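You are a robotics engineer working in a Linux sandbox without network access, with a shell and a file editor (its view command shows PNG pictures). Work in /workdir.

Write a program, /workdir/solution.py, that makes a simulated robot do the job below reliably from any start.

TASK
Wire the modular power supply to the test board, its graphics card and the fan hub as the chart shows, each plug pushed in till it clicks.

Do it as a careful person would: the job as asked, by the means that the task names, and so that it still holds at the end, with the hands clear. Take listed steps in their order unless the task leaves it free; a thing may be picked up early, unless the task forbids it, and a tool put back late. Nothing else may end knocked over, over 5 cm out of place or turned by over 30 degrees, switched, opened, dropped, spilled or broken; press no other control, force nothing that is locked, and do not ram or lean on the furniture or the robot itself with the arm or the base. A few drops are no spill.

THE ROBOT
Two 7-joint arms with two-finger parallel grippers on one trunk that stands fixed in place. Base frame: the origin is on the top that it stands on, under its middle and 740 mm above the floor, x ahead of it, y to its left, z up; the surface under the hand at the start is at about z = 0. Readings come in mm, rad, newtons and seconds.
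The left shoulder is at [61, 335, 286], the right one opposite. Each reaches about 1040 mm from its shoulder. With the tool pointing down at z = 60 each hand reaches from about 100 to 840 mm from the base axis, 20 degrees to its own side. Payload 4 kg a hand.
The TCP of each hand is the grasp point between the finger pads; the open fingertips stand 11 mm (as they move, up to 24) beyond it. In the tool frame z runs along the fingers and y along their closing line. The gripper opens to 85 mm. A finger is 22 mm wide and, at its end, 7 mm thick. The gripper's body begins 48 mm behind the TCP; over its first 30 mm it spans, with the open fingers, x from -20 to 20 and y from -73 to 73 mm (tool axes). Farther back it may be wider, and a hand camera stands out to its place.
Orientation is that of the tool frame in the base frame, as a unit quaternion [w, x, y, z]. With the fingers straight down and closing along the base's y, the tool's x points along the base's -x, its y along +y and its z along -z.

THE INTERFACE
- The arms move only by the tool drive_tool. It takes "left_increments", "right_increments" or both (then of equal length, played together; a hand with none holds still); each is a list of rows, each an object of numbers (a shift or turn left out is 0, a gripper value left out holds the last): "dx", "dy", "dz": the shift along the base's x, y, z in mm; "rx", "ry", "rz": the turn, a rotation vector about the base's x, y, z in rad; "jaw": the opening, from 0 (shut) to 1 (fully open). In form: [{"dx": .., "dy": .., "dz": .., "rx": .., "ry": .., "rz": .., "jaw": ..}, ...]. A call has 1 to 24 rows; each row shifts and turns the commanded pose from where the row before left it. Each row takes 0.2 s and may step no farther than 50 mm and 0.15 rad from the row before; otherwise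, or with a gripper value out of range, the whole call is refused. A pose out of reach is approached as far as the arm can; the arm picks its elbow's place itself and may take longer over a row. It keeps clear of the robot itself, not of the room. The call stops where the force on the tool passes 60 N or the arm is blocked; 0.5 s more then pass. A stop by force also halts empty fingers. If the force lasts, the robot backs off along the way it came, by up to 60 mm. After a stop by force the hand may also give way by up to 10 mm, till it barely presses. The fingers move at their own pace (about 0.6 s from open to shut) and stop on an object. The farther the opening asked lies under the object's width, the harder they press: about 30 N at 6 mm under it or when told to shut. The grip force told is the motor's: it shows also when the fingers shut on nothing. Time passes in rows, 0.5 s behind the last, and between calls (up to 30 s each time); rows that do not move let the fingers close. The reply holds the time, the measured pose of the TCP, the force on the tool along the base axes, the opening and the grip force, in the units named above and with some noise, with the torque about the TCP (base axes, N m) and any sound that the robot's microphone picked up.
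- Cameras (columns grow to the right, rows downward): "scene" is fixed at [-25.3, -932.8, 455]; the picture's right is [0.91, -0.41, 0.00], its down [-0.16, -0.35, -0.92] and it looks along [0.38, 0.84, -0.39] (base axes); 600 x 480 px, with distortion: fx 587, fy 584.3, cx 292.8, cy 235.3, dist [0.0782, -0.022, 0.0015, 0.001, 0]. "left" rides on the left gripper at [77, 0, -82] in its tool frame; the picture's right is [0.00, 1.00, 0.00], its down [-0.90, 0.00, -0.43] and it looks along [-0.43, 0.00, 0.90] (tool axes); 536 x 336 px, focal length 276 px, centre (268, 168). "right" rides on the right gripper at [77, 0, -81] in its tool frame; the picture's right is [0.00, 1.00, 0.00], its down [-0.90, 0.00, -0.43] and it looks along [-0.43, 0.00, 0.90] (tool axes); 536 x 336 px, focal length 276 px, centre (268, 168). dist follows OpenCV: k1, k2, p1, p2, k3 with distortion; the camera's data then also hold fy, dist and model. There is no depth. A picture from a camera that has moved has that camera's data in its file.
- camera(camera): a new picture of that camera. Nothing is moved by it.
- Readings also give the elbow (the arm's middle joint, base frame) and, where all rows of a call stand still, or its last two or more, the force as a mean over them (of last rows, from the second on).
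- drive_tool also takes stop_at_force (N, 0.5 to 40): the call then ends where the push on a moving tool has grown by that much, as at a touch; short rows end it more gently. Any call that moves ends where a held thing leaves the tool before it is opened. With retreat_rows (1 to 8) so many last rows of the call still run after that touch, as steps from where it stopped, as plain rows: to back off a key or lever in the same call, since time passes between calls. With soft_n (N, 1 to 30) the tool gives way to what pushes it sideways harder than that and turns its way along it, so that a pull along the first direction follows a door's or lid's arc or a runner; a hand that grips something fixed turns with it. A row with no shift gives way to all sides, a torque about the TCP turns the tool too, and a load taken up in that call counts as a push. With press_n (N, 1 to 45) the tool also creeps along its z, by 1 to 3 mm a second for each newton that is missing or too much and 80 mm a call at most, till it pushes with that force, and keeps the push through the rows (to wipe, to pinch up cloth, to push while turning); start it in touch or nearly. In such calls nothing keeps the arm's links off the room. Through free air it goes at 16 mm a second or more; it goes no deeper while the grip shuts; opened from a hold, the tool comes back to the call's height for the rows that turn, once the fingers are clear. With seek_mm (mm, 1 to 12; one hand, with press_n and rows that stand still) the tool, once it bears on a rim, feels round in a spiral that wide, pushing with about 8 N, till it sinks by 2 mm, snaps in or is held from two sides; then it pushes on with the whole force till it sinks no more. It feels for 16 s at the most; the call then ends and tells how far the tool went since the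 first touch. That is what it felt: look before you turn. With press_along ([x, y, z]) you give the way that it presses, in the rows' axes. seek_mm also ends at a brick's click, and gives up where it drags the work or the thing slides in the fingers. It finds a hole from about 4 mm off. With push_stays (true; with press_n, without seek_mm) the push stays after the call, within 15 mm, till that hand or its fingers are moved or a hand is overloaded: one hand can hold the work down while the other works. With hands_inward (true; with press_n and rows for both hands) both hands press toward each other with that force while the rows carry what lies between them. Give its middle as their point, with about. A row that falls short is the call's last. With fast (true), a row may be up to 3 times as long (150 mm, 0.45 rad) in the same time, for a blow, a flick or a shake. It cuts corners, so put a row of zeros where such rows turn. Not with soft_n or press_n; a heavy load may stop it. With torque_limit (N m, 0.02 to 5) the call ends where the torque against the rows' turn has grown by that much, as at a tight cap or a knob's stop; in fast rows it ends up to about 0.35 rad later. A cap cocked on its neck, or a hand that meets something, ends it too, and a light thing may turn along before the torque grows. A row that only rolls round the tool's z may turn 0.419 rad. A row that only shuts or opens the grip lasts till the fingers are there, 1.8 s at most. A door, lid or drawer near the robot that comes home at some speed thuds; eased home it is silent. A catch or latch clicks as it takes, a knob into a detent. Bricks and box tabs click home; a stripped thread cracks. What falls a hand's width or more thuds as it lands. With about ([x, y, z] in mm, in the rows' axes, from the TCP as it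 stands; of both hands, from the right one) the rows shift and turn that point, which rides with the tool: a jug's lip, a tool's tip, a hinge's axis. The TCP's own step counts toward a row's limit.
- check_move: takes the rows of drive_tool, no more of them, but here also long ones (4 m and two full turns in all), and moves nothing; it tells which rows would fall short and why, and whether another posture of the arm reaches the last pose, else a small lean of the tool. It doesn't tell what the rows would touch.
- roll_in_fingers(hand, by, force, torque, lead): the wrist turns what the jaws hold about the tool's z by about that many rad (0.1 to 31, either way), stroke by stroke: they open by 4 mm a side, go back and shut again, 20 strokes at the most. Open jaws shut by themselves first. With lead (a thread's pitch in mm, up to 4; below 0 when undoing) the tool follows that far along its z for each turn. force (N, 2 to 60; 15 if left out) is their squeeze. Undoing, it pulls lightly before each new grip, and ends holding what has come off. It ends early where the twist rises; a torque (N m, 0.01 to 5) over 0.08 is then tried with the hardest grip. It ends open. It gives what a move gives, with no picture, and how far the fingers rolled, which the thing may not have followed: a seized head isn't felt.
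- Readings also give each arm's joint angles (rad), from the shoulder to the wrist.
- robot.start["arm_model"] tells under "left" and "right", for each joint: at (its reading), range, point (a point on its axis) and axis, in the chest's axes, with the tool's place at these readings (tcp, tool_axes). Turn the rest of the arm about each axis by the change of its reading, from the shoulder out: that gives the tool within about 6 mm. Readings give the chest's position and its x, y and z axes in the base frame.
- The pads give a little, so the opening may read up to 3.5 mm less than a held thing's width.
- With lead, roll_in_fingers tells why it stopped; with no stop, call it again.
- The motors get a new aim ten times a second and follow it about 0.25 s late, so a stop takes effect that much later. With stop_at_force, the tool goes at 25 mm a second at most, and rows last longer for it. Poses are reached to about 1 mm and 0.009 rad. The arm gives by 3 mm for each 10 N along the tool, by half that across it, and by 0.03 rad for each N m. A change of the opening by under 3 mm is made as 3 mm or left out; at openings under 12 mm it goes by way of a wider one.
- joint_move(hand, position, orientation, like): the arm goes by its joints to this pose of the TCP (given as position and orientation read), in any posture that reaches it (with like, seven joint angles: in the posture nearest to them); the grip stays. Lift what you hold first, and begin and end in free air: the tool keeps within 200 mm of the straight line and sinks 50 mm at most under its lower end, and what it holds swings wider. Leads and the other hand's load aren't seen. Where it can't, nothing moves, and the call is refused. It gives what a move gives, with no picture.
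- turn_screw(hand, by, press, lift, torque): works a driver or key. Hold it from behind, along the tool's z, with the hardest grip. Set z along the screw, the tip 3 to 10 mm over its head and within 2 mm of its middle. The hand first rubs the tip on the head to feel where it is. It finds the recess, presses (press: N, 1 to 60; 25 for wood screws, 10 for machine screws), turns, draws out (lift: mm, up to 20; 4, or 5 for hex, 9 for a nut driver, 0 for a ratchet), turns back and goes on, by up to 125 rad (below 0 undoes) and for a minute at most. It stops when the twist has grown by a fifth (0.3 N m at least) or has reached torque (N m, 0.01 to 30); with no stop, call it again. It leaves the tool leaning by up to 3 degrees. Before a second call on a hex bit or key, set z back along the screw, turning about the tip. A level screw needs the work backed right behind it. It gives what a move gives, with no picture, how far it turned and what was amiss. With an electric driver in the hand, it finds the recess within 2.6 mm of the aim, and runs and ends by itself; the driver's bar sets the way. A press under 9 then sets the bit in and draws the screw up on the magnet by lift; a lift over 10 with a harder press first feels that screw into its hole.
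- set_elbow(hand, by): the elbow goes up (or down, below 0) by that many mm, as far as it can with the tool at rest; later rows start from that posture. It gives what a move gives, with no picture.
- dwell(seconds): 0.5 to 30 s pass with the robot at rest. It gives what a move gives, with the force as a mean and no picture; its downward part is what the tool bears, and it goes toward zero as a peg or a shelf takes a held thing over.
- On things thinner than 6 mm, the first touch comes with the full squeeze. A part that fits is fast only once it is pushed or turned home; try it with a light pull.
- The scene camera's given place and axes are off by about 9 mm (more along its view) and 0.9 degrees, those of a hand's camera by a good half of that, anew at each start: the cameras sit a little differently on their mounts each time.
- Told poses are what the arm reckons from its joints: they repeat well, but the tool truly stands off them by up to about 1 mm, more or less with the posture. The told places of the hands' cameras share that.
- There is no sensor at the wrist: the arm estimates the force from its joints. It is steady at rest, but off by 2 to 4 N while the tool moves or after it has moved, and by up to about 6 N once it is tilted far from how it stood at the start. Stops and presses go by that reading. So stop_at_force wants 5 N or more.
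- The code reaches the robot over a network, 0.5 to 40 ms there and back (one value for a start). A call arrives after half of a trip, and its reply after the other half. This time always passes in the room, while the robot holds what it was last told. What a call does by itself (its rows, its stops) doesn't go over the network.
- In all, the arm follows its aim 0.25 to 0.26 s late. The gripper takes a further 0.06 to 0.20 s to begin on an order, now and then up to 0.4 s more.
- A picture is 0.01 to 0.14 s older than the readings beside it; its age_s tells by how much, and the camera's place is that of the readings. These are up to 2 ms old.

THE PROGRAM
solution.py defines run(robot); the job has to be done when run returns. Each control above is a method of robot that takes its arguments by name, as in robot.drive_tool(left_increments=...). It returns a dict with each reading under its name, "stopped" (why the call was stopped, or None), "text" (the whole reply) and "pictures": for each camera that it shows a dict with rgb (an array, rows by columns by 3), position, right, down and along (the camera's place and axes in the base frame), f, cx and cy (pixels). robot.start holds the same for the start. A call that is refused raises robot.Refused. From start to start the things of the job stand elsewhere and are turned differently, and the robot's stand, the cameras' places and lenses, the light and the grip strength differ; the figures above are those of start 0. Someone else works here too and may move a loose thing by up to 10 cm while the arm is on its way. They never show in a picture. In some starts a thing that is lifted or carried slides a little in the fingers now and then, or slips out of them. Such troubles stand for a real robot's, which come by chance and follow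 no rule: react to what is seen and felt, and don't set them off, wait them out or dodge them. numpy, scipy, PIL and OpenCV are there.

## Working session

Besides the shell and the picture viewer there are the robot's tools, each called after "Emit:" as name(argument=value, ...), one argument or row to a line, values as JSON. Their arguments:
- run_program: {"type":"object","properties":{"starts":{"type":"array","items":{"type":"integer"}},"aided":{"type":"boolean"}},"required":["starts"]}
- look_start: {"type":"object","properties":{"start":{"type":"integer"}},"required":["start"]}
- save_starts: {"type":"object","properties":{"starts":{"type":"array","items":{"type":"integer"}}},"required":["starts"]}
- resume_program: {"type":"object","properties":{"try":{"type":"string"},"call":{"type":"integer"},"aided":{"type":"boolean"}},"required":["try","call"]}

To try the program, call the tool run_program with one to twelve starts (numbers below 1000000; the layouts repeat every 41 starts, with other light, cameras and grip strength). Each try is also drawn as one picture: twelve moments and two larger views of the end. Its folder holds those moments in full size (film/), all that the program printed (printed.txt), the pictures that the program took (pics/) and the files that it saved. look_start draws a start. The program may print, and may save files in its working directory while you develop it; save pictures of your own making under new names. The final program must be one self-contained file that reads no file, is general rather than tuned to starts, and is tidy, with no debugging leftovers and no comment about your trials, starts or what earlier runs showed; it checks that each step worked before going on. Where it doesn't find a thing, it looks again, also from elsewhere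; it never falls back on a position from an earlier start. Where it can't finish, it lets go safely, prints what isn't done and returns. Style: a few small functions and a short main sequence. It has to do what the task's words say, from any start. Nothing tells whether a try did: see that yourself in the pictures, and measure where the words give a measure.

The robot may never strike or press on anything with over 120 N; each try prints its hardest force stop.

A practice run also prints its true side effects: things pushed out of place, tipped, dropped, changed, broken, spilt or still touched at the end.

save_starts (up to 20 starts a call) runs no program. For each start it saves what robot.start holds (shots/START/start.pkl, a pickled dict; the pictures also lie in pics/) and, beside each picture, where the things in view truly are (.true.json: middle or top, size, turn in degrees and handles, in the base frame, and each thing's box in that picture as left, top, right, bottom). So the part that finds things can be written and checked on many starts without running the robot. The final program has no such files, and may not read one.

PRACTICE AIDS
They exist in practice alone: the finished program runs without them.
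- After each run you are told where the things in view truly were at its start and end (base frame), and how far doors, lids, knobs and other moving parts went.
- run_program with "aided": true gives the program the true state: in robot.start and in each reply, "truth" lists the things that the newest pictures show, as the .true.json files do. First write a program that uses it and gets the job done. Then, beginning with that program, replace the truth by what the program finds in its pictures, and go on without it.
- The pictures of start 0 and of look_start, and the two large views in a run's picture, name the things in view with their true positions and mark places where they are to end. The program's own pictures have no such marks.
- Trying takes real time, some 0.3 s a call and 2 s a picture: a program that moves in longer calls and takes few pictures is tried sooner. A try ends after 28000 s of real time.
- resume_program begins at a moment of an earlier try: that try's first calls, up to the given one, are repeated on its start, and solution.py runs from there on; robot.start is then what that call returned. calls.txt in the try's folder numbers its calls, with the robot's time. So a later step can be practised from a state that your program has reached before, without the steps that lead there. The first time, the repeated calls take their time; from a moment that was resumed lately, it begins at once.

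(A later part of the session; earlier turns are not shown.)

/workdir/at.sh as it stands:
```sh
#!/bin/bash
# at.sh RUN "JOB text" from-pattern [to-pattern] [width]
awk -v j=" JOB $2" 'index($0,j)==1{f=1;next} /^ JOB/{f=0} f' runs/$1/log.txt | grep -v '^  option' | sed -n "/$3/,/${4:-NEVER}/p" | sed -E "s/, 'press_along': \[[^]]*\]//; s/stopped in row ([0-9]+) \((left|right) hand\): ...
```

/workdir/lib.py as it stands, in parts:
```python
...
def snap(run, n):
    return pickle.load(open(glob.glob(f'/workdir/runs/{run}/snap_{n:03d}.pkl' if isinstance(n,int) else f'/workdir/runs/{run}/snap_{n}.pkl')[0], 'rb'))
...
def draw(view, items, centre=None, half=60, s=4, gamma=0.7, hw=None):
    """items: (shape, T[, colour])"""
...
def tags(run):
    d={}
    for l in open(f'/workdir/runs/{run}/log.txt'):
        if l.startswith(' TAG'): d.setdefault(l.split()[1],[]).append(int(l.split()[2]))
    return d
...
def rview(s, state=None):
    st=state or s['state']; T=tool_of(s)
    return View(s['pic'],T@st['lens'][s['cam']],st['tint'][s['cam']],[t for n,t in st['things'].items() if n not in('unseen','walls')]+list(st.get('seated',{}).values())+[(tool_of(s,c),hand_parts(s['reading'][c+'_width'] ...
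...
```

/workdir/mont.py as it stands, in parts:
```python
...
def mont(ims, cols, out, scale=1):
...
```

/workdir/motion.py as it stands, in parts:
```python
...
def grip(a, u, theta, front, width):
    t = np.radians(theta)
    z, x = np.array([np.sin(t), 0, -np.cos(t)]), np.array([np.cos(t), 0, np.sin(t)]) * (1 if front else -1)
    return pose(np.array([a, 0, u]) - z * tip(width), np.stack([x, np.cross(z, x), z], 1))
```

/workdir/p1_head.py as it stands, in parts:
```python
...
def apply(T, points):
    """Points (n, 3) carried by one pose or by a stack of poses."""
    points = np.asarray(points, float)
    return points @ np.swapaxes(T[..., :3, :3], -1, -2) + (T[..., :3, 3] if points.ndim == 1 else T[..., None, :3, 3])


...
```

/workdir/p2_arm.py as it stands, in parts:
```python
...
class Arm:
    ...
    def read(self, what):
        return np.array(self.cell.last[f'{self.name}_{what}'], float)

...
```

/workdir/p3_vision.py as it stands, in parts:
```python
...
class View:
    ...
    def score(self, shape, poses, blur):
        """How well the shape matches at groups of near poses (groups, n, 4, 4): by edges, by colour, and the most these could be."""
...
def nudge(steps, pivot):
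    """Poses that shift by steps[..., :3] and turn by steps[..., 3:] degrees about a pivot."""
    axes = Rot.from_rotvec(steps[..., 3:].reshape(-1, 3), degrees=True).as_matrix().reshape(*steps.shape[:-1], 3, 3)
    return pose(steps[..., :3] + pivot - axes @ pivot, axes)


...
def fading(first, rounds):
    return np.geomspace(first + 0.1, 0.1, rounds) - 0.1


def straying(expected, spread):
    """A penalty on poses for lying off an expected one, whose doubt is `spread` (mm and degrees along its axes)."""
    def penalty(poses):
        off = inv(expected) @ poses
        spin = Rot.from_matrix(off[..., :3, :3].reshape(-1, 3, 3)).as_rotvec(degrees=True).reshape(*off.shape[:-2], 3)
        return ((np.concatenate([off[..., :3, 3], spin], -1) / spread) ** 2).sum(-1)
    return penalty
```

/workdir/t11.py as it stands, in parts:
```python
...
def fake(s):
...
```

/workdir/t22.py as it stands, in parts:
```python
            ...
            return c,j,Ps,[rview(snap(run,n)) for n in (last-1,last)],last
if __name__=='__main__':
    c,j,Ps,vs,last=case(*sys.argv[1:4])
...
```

Emit:
resume_program(
  try="019_start17",
  call=87,
)

```text
start 17: the program ran to its end; ended at 201 s after 49 calls; force stops 0; side effects: wire main plug a is still touched; picture: runs/022_start17/film.png
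truly, at the start (base frame, mm): twenty-four-pin power lead middle [307.0, -302.0, 6.0]; black twenty-four-pin plug middle [374.0, -223.0, 7.0], turned -65.0 degrees; black twenty-four-pin plug middle [411.0, -301.0, 7.0], turned -65.0 degrees; eight-pin power lead middle [239.0, 295.0, 6.0]; white eight-pin plug middle [357.0, 275.0, 7.0], turned -109.0 degrees; white eight-pin plug middle [333.0, 232.0, 7.0], turned -109.0 degrees; six-pin power lead middle [341.0, 289.0, 4.0]; red six-pin plug middle [451.0, 292.0, 7.0], turned -102.0 degrees; red six-pin plug middle [441.0, 243.0, 7.0], turned -102.0 degrees; four-pin power lead middle [324.0, -460.0, 3.0]; blue four-pin plug middle [419.0, -469.0, 7.0], turned -112.0 degrees; blue four-pin plug middle [399.0, -519.0, 7.0], turned -112.0 degrees; wiring chart middle [611.0, 227.0, 133.0], turned -93.0 degrees
truly, at the end (base frame, mm): twenty-four-pin power lead middle [296.0, -155.0, 23.0]; black twenty-four-pin plug middle [404.0, -107.0, 38.0], turned -90.0 degrees; black twenty-four-pin plug middle [369.0, -234.0, 7.0], turned -108.0 degrees; eight-pin power lead middle [239.0, 295.0, 6.0]; white eight-pin plug middle [357.0, 275.0, 7.0], turned -109.0 degrees; white eight-pin plug middle [333.0, 232.0, 7.0], turned -109.0 degrees; six-pin power lead middle [341.0, 289.0, 4.0]; red six-pin plug middle [451.0, 292.0, 7.0], turned -102.0 degrees; red six-pin plug middle [441.0, 243.0, 7.0], turned -102.0 degrees; four-pin power lead middle [324.0, -460.0, 3.0]; blue four-pin plug middle [419.0, -469.0, 7.0], turned -112.0 degrees; blue four-pin plug middle [399.0, -519.0, 7.0], turned -112.0 degrees; wiring chart middle [611.0, 227.0, 133.0], turned -93.0 degrees
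-4 [ 3.   0.2 -4.3] [ 3.   0.  -4.7] 0 [ 2.6 -1.9 -5.1] 6 [ 2.6 -1.8 -5.1] 2 travel 1.9  149.5
-2 [ 3.  -0.5 -2.8] [ 3.3 -0.4 -2. ] 1 [ 3.3 -1.4 -2.5] 7 [ 3.3 -1.4 -2.5] 3 travel 1.0  157.9
4 [ 2.4 -0.5  3.3] [3.9 0.2 2.3] -1 [ 4.3 -0.4  2.2] 7 [ 4.6 -0.3  2.1] 3 travel 0.6  166.5
0 [ 2.8 -0.4  0. ] [4.9 0.5 0.3] 0 [ 6.2 -0.5  0.1] 9 [ 6.2 -0.4  0.1] 4 travel 1.0  174.5
2 [ 2.9 -0.2  0.3] [5.2 0.1 0.6] -1 [ 5.9 -0.3  0.5] 8 [ 5.9 -0.3  0.5] 3 travel 0.4  182.6
2 [2.4 0.4 1.7] [3.7 0.5 0.6] -2 [ 5.5 -0.4  0.7] 7 [ 5.5 -0.3  0.7] 2 travel 0.9  191.0
3 [2.9 0.3 2.3] [2.9 0.1 2.8] 1 [ 3.8 -1.2  0.5] 5 [ 5.2 -0.2  0.4] 2 travel 1.3  199.6
```

```bash
cd /workdir && python -c "
from lib import *
s=snap('019_start10',136)
for t in s['truth']:
    if 'white' in t['name']: print(t)
"; cat > t26.py <<'E'
from t11 import *
def cases(runs):
    out=[]
    for run in runs:
        L=open(f'runs/{run}/log.txt').read().split('\n')
        for i,l in enumerate(L):
            if l.startswith(' JOB'): job=l.split(); first=True
            if l.startswith('  sockets') and first:
                first=False; sn=[int(k.split()[2]) for k in L[i-2:i] if ' snap ' in k]; out.append((run,job[1],' '.join(job[2:4]),sn))
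    return out
if __name__=='__main__':
    ims=[]
    for run,colour,fx,sn in cases(sys.argv[1:]):
        s=snap(run,sn[0]); c=fake(s); arm=getattr(c,s['cam']); arm.grip=s['state']['grip'][s['cam']]
        v=rview(s); im=draw(v,[],apply(arm.plug,[4.,0,0]),62,1.7); cv2.putText(im,f'{run[9:]}:{sn[0]}',(3,14),0,.5,(255,255,0),1); ims.append(im)
    mont(ims,8,'v/a.png')
E
python t26.py 019_start3 019_start9 019_start10 019_start17
```

```text
{'name': 'white eight-pin plug', 'centre': [387.0, -107.0, 66.0], 'size': [19.0, 14.0, 37.0], 'yaw': -90.0, 'tilt': 86, 'foot_top_z': [58.0, 74.0]}
{'name': 'white eight-pin plug', 'centre': [463.0, 117.0, 42.0], 'size': [19.0, 14.0, 37.0], 'yaw': -90.0, 'tilt': 1, 'foot_top_z': [23.0, 61.0]}
```

View /workdir/v/a.png

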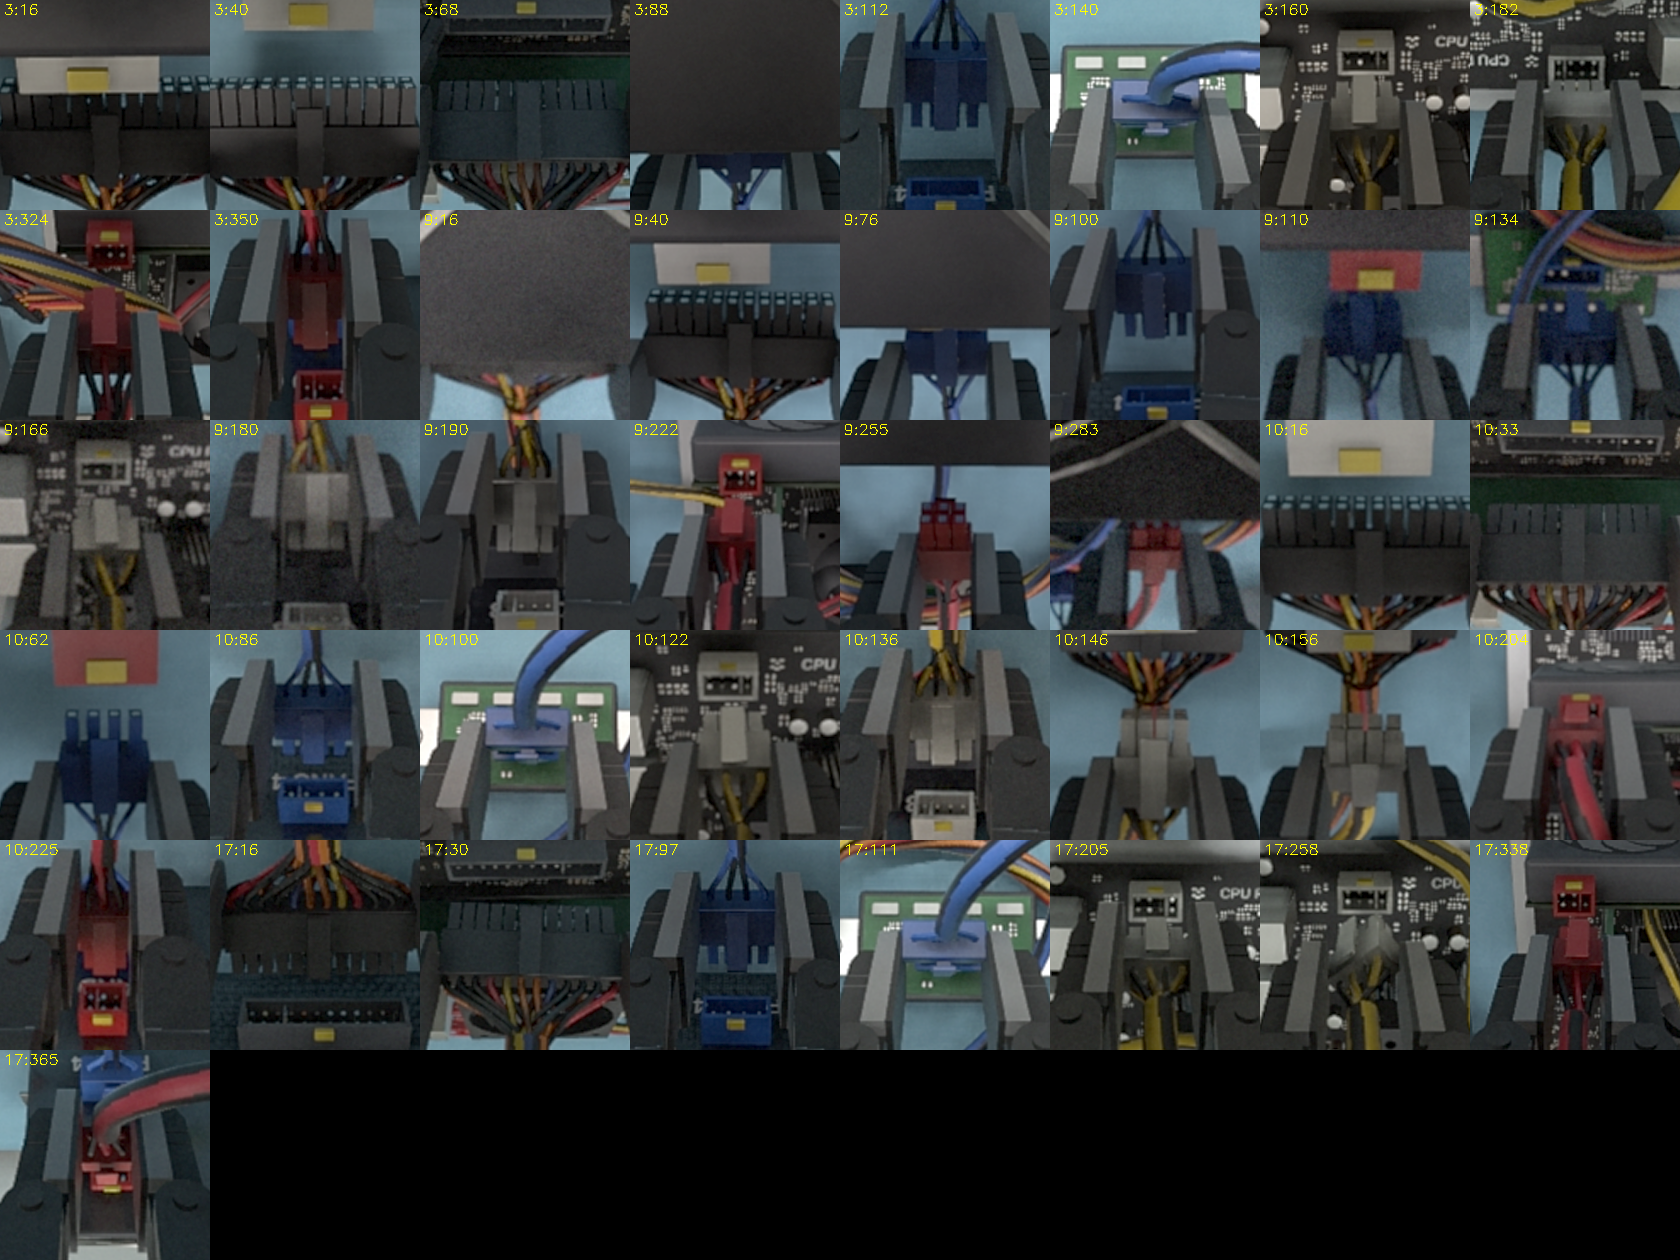

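```bash
cd /workdir && cat > t27.py <<'E'
from t26 import *
def vlean(grip):
    eye=apply(grip.pose,[77.,0,-82]); return np.degrees(np.arctan2(-eye[0],eye[2]))%360
def two(colour,views,P,doubt):
    shape=PLUGS[colour]; out=[]
    for d in (np.array([.6,.6,.6,1,1,1]),doubt):
        seeds=P@nudge(random.normal(size=(600,6))*d*np.linspace(0,2,600)[:,None],HEART)
        T,w=fit(shape,views,seeds,np.minimum(d,[1,1,1,4,4,3]),fading(max(.8,d[2]/3),12),straying(P,d),most=8)
        sc=sum(v.score(shape,T[:1,None],0) for v in views).ravel()
        out.append((T[0],w[0],sc))
    return out
if __name__=='__main__':
  for run,colour,fx,sn in cases(sys.argv[1:]):
    s=snap(run,sn[0]); c=fake(s); arm=getattr(c,s['cam']); arm.grip=s['state']['grip'][s['cam']]
    vl=vlean(arm.grip)
    if not (5<vl<68 or 112<vl<175): continue
    v=rview(s); P=arm.plug
    t=min([t for t in s['truth'] if t['name'].startswith(colour) and 'plug' in t['name']],key=lambda t:norm(t['centre']-P[:3,3]))
    err=lambda T:((t['centre']-apply(T,[-8.8,0,1.8]))@T[:3,:3]).round().astype(int)
    txt=f"{run[9:]:>2}:{sn[0]:<3} {colour[:3]}-{fx[0]} v{vl:3.0f} {err(P)} t{t['tilt']}"
    for slip in ([0,0,0,0,0,0],[0,0,4,0,0,0],[4,0,0,0,0,0],[0,0,0,0,15,0]):
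        Q=P@nudge(np.array(slip,float),np.array([-7.,0,0]))
        (T0,w0,s0),(T1,w1,s1)=two(colour,[v],Q,np.array([3,.7,3,1.5,8,1.5]))
        txt+=f" | {w0:3.0f}>{w1:3.0f} {err(T1)} p{six(inv(P)@T1)[4]:+.0f}"
    print(txt.replace('  ',' '),flush=True)
E
(python t27.py 019_start3 019_start9 > /tmp/a.txt & python t27.py 019_start10 019_start17 > /tmp/b.txt; wait); cat /tmp/a.txt /tmp/b.txt
```

```text
 3:68 bla-t v 23 [0 0 1] t1 | 93>100 [0 0 2] p-3 | 80> 98 [0 0 2] p-3 | 65>100 [-1 0 3] p-4 | 40> 96 [-1 0 2] p-3
 3:112 blu-p v 32 [-1 0 1] t88 | 76> 80 [-1 0 3] p-1 | 49> 77 [-1 0 2] p-1 | 47> 78 [-2 0 4] p-2 | 27> 76 [-1 0 2] p-1
 3:160 whi-t v 55 [0 0 0] t3 | 62> 71 [-2 0 2] p-5 | 39> 67 [ 0 -1 0] p-3 | 54> 75 [-3 0 3] p-7 | 24> 66 [-3 -1 2] p-4
 3:182 whi-t v116 [-1 1 -1] t5 | 33> 50 [-3 1 -2] p+5 |  4> 49 [-4 1 -2] p+5 | 24> 52 [-6 1 -3] p+6 | 28> 49 [-3 1 -2] p+5
 3:324 red-t v 45 [0 0 0] t1 | 55> 66 [-2 -1 2] p-6 | 40> 64 [-2 -1 2] p-6 | 45> 63 [-3 -1 4] p-2 | 39> 56 [-2 -1 2] p+0
 3:350 red-p v 43 [-1 0 0] t92 | 44> 59 [-2 0 3] p-5 | 14> 57 [-2 0 3] p-5 | 33> 61 [-3 0 4] p-6 | 16> 55 [-3 0 3] p-5
 9:100 blu-p v 33 [-1 0 -1] t88 | 112>117 [-1 1 2] p-5 | 88>113 [-1 1 2] p-5 | 82>116 [-2 1 3] p-6 | 72>111 [-2 1 2] p-1
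 9:134 blu-f v 55 [-1 1 1] t2 | 52> 66 [-4 1 4] p-4 | 21> 60 [-3 1 3] p-3 | 42> 68 [-4 1 4] p-4 | 31> 61 [-5 1 4] p-4
 9:166 whi-t v 47 [-1 0 2] t4 | 65> 77 [-4 0 3] p-9 | 58> 72 [-2 0 1] p-3 | 64> 77 [-6 0 5] p-10 | 48> 72 [-2 0 2] p+4
 9:180 whi-p v 23 [0 0 0] t86 | 131>135 [0 0 1] p-3 | 118>131 [0 0 0] p-2 | 91>136 [-1 0 4] p-5 | 78>131 [-1 0 4] p-4
 9:190 whi-p v 33 [ 0 1 -1] t91 | 51> 66 [-1 1 3] p-8 | 35> 63 [-1 1 3] p-9 | 35> 66 [-1 1 4] p-9 | 21> 57 [0 1 1] p-6
 9:222 red-t v 55 [0 1 1] t3 | 44> 54 [-1 0 1] p-4 | 31> 52 [0 0 0] p-3 | 38> 56 [-4 0 3] p-5 | 26> 46 [-4 0 3] p+2
10:33 bla-t v 24 [-2 0 1] t6 | 91>118 [-1 0 2] p-8 | 82>117 [-1 0 2] p-7 | 11>116 [-1 0 2] p-7 | 44>112 [-1 0 2] p-7
10:86 blu-p v 51 [ 0 0 -1] t89 | 83> 92 [-2 0 2] p-2 | 53> 87 [-1 0 1] p-1 | 75> 94 [-3 0 2] p-2 | 41> 88 [-3 0 2] p-1
10:122 whi-t v 47 [ 0 -1 1] t3 | 71> 90 [-1 -1 2] p-15 | 35> 82 [-2 -1 3] p-10 | 48> 86 [-3 -1 5] p-11 | 27> 73 [-2 -1 3] p-4
10:136 whi-p v 41 [ 1 -1 0] t86 | 54> 56 [0 0 0] p+2 | 35> 54 [ 2 0 -1] p-1 | 38> 57 [-2 0 2] p+1 | 20> 54 [-2 0 2] p+1
10:225 red-p v 53 [ 2 0 -2] t91 | 60> 69 [-1 0 1] p-3 | 32> 61 [ 2 -1 -2] p-2 | 40> 71 [-2 0 2] p-4 | 33> 64 [0 0 0] p-3
17:16 bla-p v 43 [-1 0 0] t91 | 155>169 [-2 0 1] p-3 | 128>167 [-2 0 1] p-3 | 149>168 [-3 0 1] p-3 | 93>163 [-2 0 1] p-2
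17:30 bla-t v 22 [ 7 -2 0] t2 |  3>101 [ 1 -1 0] p-2 | 47> 97 [ 2 -1 -2] p-1 | 89>103 [ 1 -1 0] p-2 |  3> 96 [ 0 -1 1] p-2
17:97 blu-p v 41 [1 2 0] t89 | 100>102 [0 2 2] p-3 | 71> 99 [1 2 1] p-3 | 81>102 [0 2 2] p-3 | 53>102 [0 2 1] p+2
17:205 whi-t v 61 [-2 -1 1] t2 | 39> 43 [-4 -1 2] p-0 | 19> 40 [-5 -1 3] p-1 | 32> 43 [-5 -1 3] p-1 |  7> 40 [-4 -1 2] p-0
17:258 whi-t v 56 [2 0 1] t3 |  9> 12 [ 2 -1 0] p-0 |  3> 14 [ 1 -1 0] p-5 |  5> 10 [-4 1 2] p-1 | -5> 16 [-3 0 -8] p+20
17:338 red-t v 55 [-4 -1 3] t3 | 52> 56 [-6 0 5] p+0 | 21> 53 [-5 0 5] p-0 | 43> 58 [-8 0 7] p-0 | 24> 53 [-7 0 6] p+1
```

```bash
cd /workdir && ./at.sh 019_start9 "white test board 0" "fixture" "no loose" 150 | grep -v " jm \| dr " | awk '/snap/{printf "s%s ",$3; next}{print}' | head -30; echo;  ./at.sh 019_start17 "blue fan hub 1" "fixture" "no loose" 150 | grep -v " jm \| dr " | awk '/snap/{printf "s%s ",$3; next}{print}' | head -20; echo;  ./at.sh 019_start3 "white power supply 0" "fixture" "no loose" 150 | grep -v " jm \| dr " | awk '/snap/{printf "s%s ",$3; next}{print}' | head -20
```

```text
fixture test board [261.2 23.2 0. 0. 0. 0.1] [-0.8 0.8 0. 0. 0. 0.2] [0.34 0.42]
s142 s143 s144 s145 s146 s147 s148 s149 s150 s151 whi-t: no loose white plug was found

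fixture fan hub [ 271.5 -143.9 0. 0. 0. -0.1] [ 1.6 -0.3 0. 0. 0. -0.2] [0.37 0.26]
in socket? -0.88 [-2.1 -0.8 0.1 -1.1 2.3 1.2]
s119 s120 spot blue [ 265.5 -210. 14.2] [0 0 0] | truth-est [ 6.3 11. -2. ] yaw -49.0 tilt 62 z [-3.0,30.0]
s121 s122 s123 s124 plug blue [ 270.1 -206.1 15.2] [-11 4 -63] 0.07 0.25 -0.25 | truth-est [0.5 4.2 2.3] yaw -49.0 tilt 62 z [-3.0,30.0]
plug blue [ 331.1 -151.1 24.1] [-67 -23 105] 0.06 0.16 -0.24 | truth-est [20.8 5.1 81.1] yaw -49.0 tilt 62 z [-3.0,30.0]
spot blue [ 425.8 -192.4 45.4] [0 0 0] | truth-est [ 2. 9.4 -15.2] yaw 0.0 tilt 89 z [25.0,39.0]
s125 s126 plug blue [ 427.7 -184. 30.3] [0 1 1] 0.32 0.25 -0.01 | truth-est [ 0. 1. -0.2] yaw 0.0 tilt 89 z [25.0,39.0]
plug blue [ 349.1 -168.5 15.1] [-47 19 80] 0.07 0.19 -0.3 | truth-est [ 57.9 41.8 -36.8] yaw 0.0 tilt 89 z [25.0,39.0]
s127 s128 spot blue [ 265.5 -210. 14.2] [0 0 0] | truth-est [ 6.3 11. -2. ] yaw -49.0 tilt 62 z [-3.0,30.0]
s129 s130 plug blue [ 262.6 -201.4 15.1] [169 5 -41] 0.01 0.26 -0.04 | truth-est [ 9. -1.2 -4.2] yaw -49.0 tilt 62 z [-3.0,30.0]
plug blue [ 260.3 -206. 26.3] [178 7 105] 0.09 0.26 -0.13 | truth-est [ 8. -10.3 8.3] yaw -49.0 tilt 62 z [-3.0,30.0]
spot blue [ 426.5 -192.2 45.1] [0 0 0] | truth-est [ 1.3 9.2 -14.9] yaw 0.0 tilt 89 z [25.0,39.0]
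s131 s132 plug blue [ 427.3 -182.1 38.9] [ 0 -5 -3] 0.25 0.19 -0.09 | truth-est [-0.1 -0.7 -8. ] yaw 0.0 tilt 89 z [25.0,39.0]
plug blue [ 340.3 -167.9 20. ] [-60 -11 -75] 0.17 0.21 -0.2 | truth-est [ -4.2 -17.5 -82.5] yaw -49.0 tilt 62 z [-3.0,30.0]
s133 s134 spot blue [ 265.6 -211.1 14.3] [0 0 0] | truth-est [ 6.2 12.1 -2.1] yaw -49.0 tilt 62 z [-3.0,30.0]
s135 s136 plug blue [ 272.8 -205.5 14.5] [-14 -1 -62] 0.08 0.27 -0.19 | truth-est [-2.2 2.1 1.6] yaw -49.0 tilt 62 z [-3.0,30.0]
plug blue [ 225.4 -157.4 30.3] [101 -20 94] 0.29 0.2 -0.11 | truth-est [-42. 3.4 26.8] yaw -49.0 tilt 62 z [-3.0,30.0]
spot blue [ 426.5 -192.2 45.1] [0 0 0] | truth-est [ 1.3 9.2 -14.9] yaw 0.0 tilt 89 z [25.0,39.0]
s137 s138 plug blue [ 425.8 -181.2 37.9] [ 1 -3 -2] 0.29 0.19 -0.08 | truth-est [ 1.7 -1.4 -7.5] yaw 0.0 tilt 89 z [25.0,39.0]
plug blue [ 353.1 -169. 14.5] [-33 -5 81] 0.14 0.2 -0.33 | truth-est [ 73. 15.1 -23.9] yaw 0.0 tilt 89 z [25.0,39.0]

fixture power supply [461.4 -92.8 0. 0. 0. -0.1] [-0.5 -0.1 0. 0. 0. 0.1] [0.5 0.78]
s190 s191 spot white [286.4 141.7 25.5] [0 0 0] | truth-est [104.4 34.3 11.7] yaw -1.0 tilt 42 z [18.0,59.0]
s192 s193 plug white [280.8 109.8 17.5] [-92 11 -8] 0.22 0.17 -0.06 | truth-est [-64.3 96.1 20.9] yaw -1.0 tilt 42 z [18.0,59.0]
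plug white [298.9 48.5 24.4] [-15 14 -1] 0.2 0.15 -0.22 | truth-est [ 50.8 144.5 25.3] yaw -1.0 tilt 42 z [18.0,59.0]
spot white [377.6 181.9 29.3] [0 0 0] | truth-est [13.2 -5.9 7.9] yaw -1.0 tilt 42 z [18.0,59.0]
s194 s195 s196 s197 s198 s199 plug white [390.8 106.7 20.3] [ 92 -11 46] 0.04 0.13 -0.12 | truth-est [ 71.2 -10.8 23.3] yaw 0.0 tilt 1 z [23.0,61.0]
plug white [303.1 179.1 16.9] [-166 4 -11] 0.12 0.11 0.25 | truth-est [-68.3 18.8 19.1] yaw -1.0 tilt 42 z [18.0,59.0]
s200 s201 spot white [130.6 624.8 29.1] [0 0 0] | truth-est [ 260.2 -447.8 8.1] yaw 1.0 tilt 42 z [18.0,59.0]
spot white [174.9 624.5 31.9] [0 0 0] | truth-est [ 215.9 -447.5 5.3] yaw 1.0 tilt 42 z [18.0,59.0]
s202 s203 s204 s205 spot white [130.6 624.8 29.1] [0 0 0] | truth-est [ 260.2 -447.8 8.1] yaw 1.0 tilt 42 z [18.0,59.0]
s206 s207 spot white [174.9 624.5 31.9] [0 0 0] | truth-est [ 215.9 -447.5 5.3] yaw 1.0 tilt 42 z [18.0,59.0]
s208 s209 s210 s211 spot white [444.1 630.4 35. ] [0 0 0] | truth-est [ -53.3 -453.4 2.2] yaw 1.0 tilt 42 z [18.0,59.0]
s212 s213 spot white [474.8 630.2 38.3] [0 0 0] | truth-est [ -84. -453.2 -1.1] yaw 1.0 tilt 42 z [18.0,59.0]
s214 s215 s216 s217 spot white [362.5 61.9 22.2] [0 0 0] | truth-est [ 28.3 115.1 15. ] yaw 1.0 tilt 42 z [18.0,59.0]
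s218 s219 s220 s221 plug white [297.7 30.6 9.8] [-178 1 39] 0.15 0.22 -0.13 | truth-est [-81.7 -94.3 109.2] yaw 1.0 tilt 42 z [18.0,59.0]
plug white [321. 31.3 9.8] [ -1 2 -34] 0.12 0.25 -0.02 | truth-est [ 66. 105.1 105.3] yaw 1.0 tilt 42 z [18.0,59.0]
spot white [213.9 190.5 27. ] [0 0 0] | truth-est [176.9 -13.5 10.2] yaw 1.0 tilt 42 z [18.0,59.0]
s222 s223 plug white [195.1 208.8 17.6] [88 -4 11] 0.08 0.21 0.01 | truth-est [ -15.4 -179.8 57.1] yaw 1.0 tilt 42 z [18.0,59.0]
plug white [198.1 188.9 21.6] [ 88 2 -97] 0.34 0.32 -0.26 | truth-est [ 2. 5.5 -186.7] yaw 1.0 tilt 42 z [18.0,59.0]
whi-p: no loose white plug was found
```

```bash
cd /workdir && wc -l p*.py dbg.py && cat p1_head.py p2_arm.py
```

```text
   82 p1_head.py
  241 p2_arm.py
  184 p3_vision.py
   75 p4_things.py
  118 p5_cell.py
  107 p6_plugs.py
  214 p7_plan.py
  256 p8_act.py
   76 dbg.py
 1353 total
"""Wires the modular power supply to the test board, its graphics card and the fan hub.

Lengths are in mm. A plug's frame has x along its nose, z towards its latch and its origin on the front of its body.
A socket's frame is that of the plug seated in it.
"""
import itertools
from contextlib import suppress
from types import SimpleNamespace as Record

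import cv2
import numpy as np
from numpy.linalg import inv, norm
from scipy.optimize import least_squares
from scipy.spatial.transform import Rotation as Rot

random = np.random.default_rng(0)


class Trouble(Exception):
    """A step did not work out."""


# ---------------------------------------------------------------- geometry

def turn(axes, *degrees):
    angles = np.stack(np.broadcast_arrays(*degrees), -1)
    return Rot.from_euler(axes, angles.reshape(-1, len(axes)), degrees=True).as_matrix().reshape(*angles.shape[:-1], 3, 3)


def pose(place=(0, 0, 0), axes=np.eye(3)):
    place, axes = np.asarray(place, float), np.asarray(axes)
    T = np.zeros(np.broadcast_shapes(place.shape[:-1], axes.shape[:-2]) + (4, 4))
    T[..., :3, :3], T[..., :3, 3], T[..., 3, 3] = axes, place, 1
    return T


def apply(T, points):
    """Points (n, 3) carried by one pose or by a stack of poses."""
    points = np.asarray(points, float)
    return points @ np.swapaxes(T[..., :3, :3], -1, -2) + (T[..., :3, 3] if points.ndim == 1 else T[..., None, :3, 3])


def unit(v):
    return v / (norm(v, axis=-1, keepdims=True) + 1e-9)


def raised(T, by):
    return pose([0, 0, by]) @ T


def change(A, B):
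    """Shift and rotation vector from pose A to pose B."""
    return B[:3, 3] - A[:3, 3], Rot.from_matrix(B[:3, :3] @ A[:3, :3].T).as_rotvec()


def between(*poses):
    """Poses in short steps from the first pose (left out) through the others."""
    path = []
    for A, B in zip(poses, poses[1:]):
        move, spin = change(A, B)
        n = int(max(1, np.ceil(norm(move) / 130), np.ceil(norm(spin) / 0.6)))
        path += [pose(A[:3, 3] + move * k / n, Rot.from_rotvec(spin * k / n).as_matrix() @ A[:3, :3]) for k in range(1, n + 1)]
    return path


def box_gap(points, low, high):
    """Signed distance from points to a box."""
    out = np.maximum(low - points, points - high)
    return norm(np.maximum(out, 0), axis=-1) + np.minimum(out.max(-1), 0)


def angle(A, B):
    """The angles between the axes of poses, in rad."""
    return np.arccos(np.clip(((A[..., :3, :3] * B[..., :3, :3]).sum((-1, -2)) - 1) / 2, -1, 1))


def ahead(by):
    return pose([by, 0, 0])


def back(by):
    return pose([0, 0, -by])


# ---------------------------------------------------------------- arms

LIMITS = np.array([[-3.05, 3.05], [-2.19, 2.19], [-3.05, 3.05], [0.04, 2.53], [-3.05, 3.05], [-2.04, 2.04], [-3.05, 3.05]])
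UPPER, FORE, HAND = 421.0, 314.5, 309.5
HAND_BALLS = np.array([[0, 0, -70, 25], [0, 48, -66, 20], [0, -48, -66, 20], [0, 32, -34, 17], [0, -32, -34, 17], [0, 0, -110, 40],
                       [0, 0, -160, 46], [0, 0, -230, 46], [0, 0, -310, 55], [83, 0, -94, 20], [55, 25, -160, 22], [55, -25, -160, 22]], float)
RADII = np.r_[55, 55, 60, 70, 50, 45, HAND_BALLS[:, 3]]
BLOCKED = 100
OVER_LEADS = 190


def tip(width):
    """How far the fingertips stand beyond the TCP at an opening."""
    return 11.1 + 0.93 * (np.sqrt(57.15 ** 2 - (width / 2 - 4.8) ** 2) - 43)


def crowding(gaps, wanted):
    """A cost for gaps that are smaller than wanted, and a far higher one for overlaps."""
    return 6 * np.clip(1 - gaps / wanted, 0, 1) ** 2 + BLOCKED * (gaps < 0) * (1 - gaps / 20)


class Arm:
    def __init__(self, cell, name):
        self.cell, self.name = cell, name
        self.side = 1 if name == 'left' else -1
        self.shoulder = np.array([60., 330 * self.side, 286])
        self.signs = np.array([-self.side, 1, self.side, 1, self.side, 1, self.side])
        self.lens, self.tint, self.rest = inv(self.tool) @ told(cell.last['pictures'][name]), np.zeros(2), self.joints
        self.grip = None

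    def read(self, what):
        return np.array(self.cell.last[f'{self.name}_{what}'], float)

    @property
    def tool(self):
        return pose(self.read('position'), Rot.from_quat(np.roll(self.read('orientation'), -1)).as_matrix())

    @property
    def joints(self):
        return self.read('joint angles')

    @property
    def width(self):
        return float(self.read('width'))

    @property
    def fingers(self):
        return [(0, side * (self.width / 2 + 4), tip(self.width) - z) for side in (-1, 1) for z in (8, 30)]

    @property
    def force(self):
        return self.read('contact_force')

    @property
    def plug(self):
        return self.tool @ inv(self.grip.pose)

    @property
    def other(self):
        return self.cell.right if self.side > 0 else self.cell.left

    def forward(self, q):
        """Tool poses and the middles of the balls that stand for the arm, at joint angles (n, 7)."""
        q = np.atleast_2d(q) * self.signs
        upper = Rot.from_euler('ZYZ', q[:, :3]).as_matrix()
        fore = upper @ Rot.from_euler('Y', q[:, 3:4]).as_matrix()
        hand = fore @ Rot.from_euler('ZYZ', q[:, 4:]).as_matrix() * [-1, -1, 1]
        elbow = self.shoulder + UPPER * upper[:, :, 2]
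        T = pose(elbow + FORE * fore[:, :, 2] + HAND * hand[:, :, 2], hand)
        links = [self.shoulder + k * UPPER * upper[:, :, 2] for k in (0.3, 0.55, 0.8, 1)] + [elbow + k * FORE * fore[:, :, 2] for k in (0.3, 0.65)]
        return T, np.concatenate([np.stack(links, 1), apply(T, HAND_BALLS[:, :3])], 1)

    def postures(self, T):
        """Joint angles that put the tool at T, for many places of the elbow; stretched out where T is too far."""
        wrist = apply(T, [0, 0, -HAND])
        way, reach = unit(wrist - self.shoulder), np.clip(norm(wrist - self.shoulder), 150, UPPER + FORE - 0.01)
        near = (UPPER ** 2 - FORE ** 2 + reach ** 2) / (2 * reach)
        up, swing = unit([0, 0, 1.] - way * way[2]), np.radians(np.arange(-80, 81, 8))[:, None]
        elbow = near * way + np.sqrt(max(UPPER ** 2 - near ** 2, 1)) * (np.cos(swing) * up + np.sin(swing) * np.cross(way, up))
        upper, fore = unit(elbow), unit(reach * way - elbow)
        hinge = unit(np.cross(upper, fore))
        first = Rot.from_matrix(np.stack([np.cross(hinge, upper), hinge, upper], -1)).as_euler('ZYZ')
        last = Rot.from_matrix(np.stack([np.cross(hinge, fore), hinge, fore], 1) @ T[:3, :3] * [-1, -1, 1]).as_euler('ZYZ')
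        bend = np.arccos(np.clip((upper * fore).sum(1), -1, 1))
        both = lambda angles: (angles, angles * [1, -1, 1] + [np.pi, 0, np.pi])
        q = np.vstack([np.c_[a, bend, b] for a in both(first) for b in both(last)]) * self.signs
        return (q + np.pi) % (2 * np.pi) - np.pi

    def from_pedestal(self, points):
        return box_gap(points, self.shoulder - [20, 20, 286], self.shoulder + 20) - 45

    def room(self, points, others=None):
        """The distance from points to the things around and to the other arm (at joint angles `others`)."""
        (tool,), (balls,) = self.other.forward(self.other.joints if others is None else others)
        gaps = norm(points[..., None, :] - np.r_[balls, apply(tool, self.other.fingers)], axis=-1) - np.r_[RADII, [12] * 4]
        return np.min([self.cell.clearance(points), gaps.min(-1), self.other.from_pedestal(points)], 0)

    def cost(self, q, others=None):
        """How badly postures near the joints' limits and whatever the arm could touch."""
        balls = self.forward(q)[1]
        room = np.minimum(q - LIMITS[:, 0], LIMITS[:, 1] - q)
        cost = crowding(room - 0.06, 0.25).sum(1) + BLOCKED * (q[:, 3] < 0.3) + (707 - balls[:, 3, 2]) / 400
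        gaps = self.room(balls, others)
        gaps[:, 5:] = np.minimum(gaps[:, 5:], self.from_pedestal(balls[:, 5:]))
        return cost + crowding(gaps - RADII, np.where(RADII > 44, 60, 20)).sum(1)

    def roughly(self, poses):
        """A quick stand-in for the cost of many tool poses that leaves the arm's postures out."""
        balls = apply(poses, HAND_BALLS[:, :3])
        way = balls[:, 8] - self.shoulder
        gaps = np.min([self.cell.clearance(balls), self.from_pedestal(balls), self.other.from_pedestal(balls)], 0)
        return (crowding(230 - np.abs(norm(way, axis=1) - 490), 60) + crowding(gaps - HAND_BALLS[:, 3], 20).sum(1)
                + 4 * np.clip(-(unit(unit(way) - [0, 0, 1.5]) * poses[:, :3, 2]).sum(1), 0, 1))

    def plan(self, path, start=None, others=(None,)):
        """The cheapest chain of postures along tool poses, running on from the joint angles `start` if given.

        `others` tells where the other arm stands at each pose; its last entry holds for the remaining ones."""
        last, total, trail = (self.joints if start is None else start)[None], np.zeros(1), []
        for k, T in enumerate(path):
            q = self.postures(T)
            jump = np.abs(q[:, None] - last[None])
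            through = total + 0.3 * (jump ** 2).sum(2) + (0 if start is None and not trail else BLOCKED * (jump.max(2) > 1.3))
            trail.append((q, through.argmin(1)))
            cost = self.cost(q, others[min(k, len(others) - 1)])
            total, last = through.min(1) + np.where(cost < BLOCKED, cost / np.sqrt(len(path)), cost), q
        k, chain = total.argmin(), []
        for q, back in reversed(trail):
            chain.insert(0, q[k])
            k = back[k]
        return total.min(), chain

    def move_joints(self, T, q):
        try:
            reply = self.cell.call('joint_move', hand=self.name, position=T[:3, 3].tolist(), like=q.tolist(),
                                   orientation=np.roll(Rot.from_matrix(T[:3, :3]).as_quat(), 1).tolist())
        except Trouble:
            reply = self.shift(between(self.tool, T)[0], stop_at_force=18)
        if reply['stopped'] or norm(change(self.tool, T)[0]) > 20:
            raise Trouble(f'the {self.name} arm did not get there: {reply["stopped"]}')

    def follow(self, *goals, then=()):
        """Moves the tool along straight lines through the goals, in postures from which the poses `then` can follow."""
        path = between(self.tool, *goals)
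        cost, chain = self.plan(path + list(then), self.joints)
        if cost >= BLOCKED:
            raise Trouble(f'no free way for the {self.name} arm')
        for T, q in zip(path, chain):
            self.move_joints(T, q)

    def above(self, q):
        """A posture near q with the hand drawn back and its fingers lifted over the leads."""
        (T,), _ = self.forward(q)
        lift = OVER_LEADS - apply(T, [0, 0, 24.])[2]
        near = self.postures(raised(T @ back(lift / 3), 0.75 * lift))
        return q if lift < 30 else near[np.argmin(norm(near - q, axis=1) + self.cost(near) / 20)]

    def reach(self, goal, q):
        """Brings the empty hand to a goal and posture by any free way."""
        def costs(postures):
            tips = self.room(apply(self.forward(postures)[0], self.fingers)).min(1)
            return self.cost(postures) + 20 * np.clip(1 - tips / 110, 0, 2) ** 2 + BLOCKED * (tips < 16)
        way = np.array([self.joints, *np.linspace(self.above(self.joints), self.above(q), 3), q])
        ends, share = costs(way[[0, -1]]).max(), np.linspace(0, 1, 12)[1:, None, None]
        for tries, doubt in enumerate((0, 0.2, 0.4, 0.3, 0.15, 0.8, 0.5, 0.3, 0.2, 1.2, 0.8, 0.5, 0.3, 0.2, 0.1)):
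            n = 50 if doubt else 1
            ways = way + random.normal(size=(n, 5, 7)) * np.linspace(0, doubt, n)[:, None, None] * [[0], [0.6], [1], [0.6], [0]]
            legs = np.diff(ways, axis=1)
            along = costs((ways[:, None, :-1] + legs[:, None] * share).reshape(-1, 7)).reshape(n, -1)
            best = np.argmin(along.mean(1) + along.max(1) / 4 + 2 * norm(legs, axis=2).sum(1))
            way = ways[best]
            if along[best].max() < ends + 3 + 3 * tries:
                break
        else:
            raise Trouble(f'no free way for the {self.name} arm')
        for a, b in itertools.pairwise(way):
            for step in np.linspace(a, b, int(np.abs(b - a).max() / 0.8) + 2)[1:]:
                if min(np.abs(step - end).max() for end in (self.joints, q)) > 0.12:
                    self.move_joints(self.forward(step)[0][0], step)
        self.move_joints(goal, q)

    def withdraw(self):
        """Draws the open hand back and up from among the leads, giving way to any that catches on it."""
        self.shift(self.tool @ back(60), stop_at_force=12)
        for _ in range(6):
            lift = OVER_LEADS - apply(self.tool, [0, 0, 24.])[2]
            if lift < 30 or not self.shift(raised(self.tool @ back(lift / 3), 0.75 * lift), stop_at_force=12)['stopped']:
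                break
            self.shift(pose(30 * unit(self.force * [1, 1, 0.3] + random.normal(size=3))) @ self.tool, stop_at_force=12)

    def retire(self):
        if np.abs(self.joints - self.rest).max() > 0.25:
            self.reach(self.forward(self.rest)[0][0], self.rest)

    def drive(self, rows, **options):
        return self.cell.call('drive_tool', **{self.name + '_increments': rows}, **options)

    def shift(self, goal, step=25., **options):
        """A short straight move."""
        move, spin = change(self.tool, goal)
        n = int(np.clip(np.ceil(max(norm(move) / step, norm(spin) / 0.1)), 1, 24))
        return self.drive([dict(zip(('dx', 'dy', 'dz', 'rx', 'ry', 'rz'), (np.r_[move, spin] / n).tolist()))] * n, **options)

    def ease(self, goal):
        """Moves gently to a goal close by."""
        for force in (8, 14):
            if not self.shift(goal, 3, stop_at_force=force)['stopped']:
                break
        if norm(change(self.tool, goal)[0]) > 3:
            raise Trouble(f'something is in the way of the {self.name} hand')

    def jaws(self, width):
        self.drive([{'jaw': float(np.clip(width / 85, 0, 1))}])
        return self.width

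    def see(self):
        picture = self.cell.robot.camera(camera=self.name)['pictures'][self.name]
        return View(picture, self.tool @ self.lens, self.tint, self.cell.known())

    def look(self, points, distance, way, unlike=()):
        """Takes a picture of one or more points from about that distance and direction, and from elsewhere than the views `unlike`."""
        n, way, points = 1500, unit(np.array(way, float)), np.atleast_2d(points)
        target = points.mean(0)
        ways = unit(way + random.normal(size=(n, 3)) * np.linspace(0, 0.7, n)[:, None])
        eyes = target + ways * distance * random.uniform(1, 1.4, (n, 1))
        right = unit(np.cross(random.normal(size=(n, 3)), ways))
        poses = pose(eyes, np.stack([right, np.cross(right, ways), -ways], -1) @ turn('x', -6)) @ inv(self.lens)
        costs = 10 * norm(ways - way, axis=1) + 10 * norm(eyes - target, axis=1) / distance + norm(poses - self.tool, axis=1)[:, :2].sum(1)
        costs += BLOCKED * (self.room(apply(poses, self.fingers)).min(1) < 45)
        costs += 30 * np.mean([self.cell.hidden(point, eyes, self.other) for point in points], 0)
        for view in unlike:
            costs += 20 * np.clip(1 - norm(ways - unit(view.camera[:3, 3] - target), axis=1) / 0.7, 0, 1)
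        options = [(costs[k], poses[k], *self.plan([poses[k]])) for k in np.argsort(costs + self.roughly(poses))[:50]]
        for cost, T, effort, (q,) in sorted(options, key=lambda option: option[0] + option[2])[:4]:
            if cost + effort < BLOCKED:
                with suppress(Trouble):
                    self.reach(T, q)
                    return self.see()
        raise Trouble(f'the {self.name} hand cannot look there')
```

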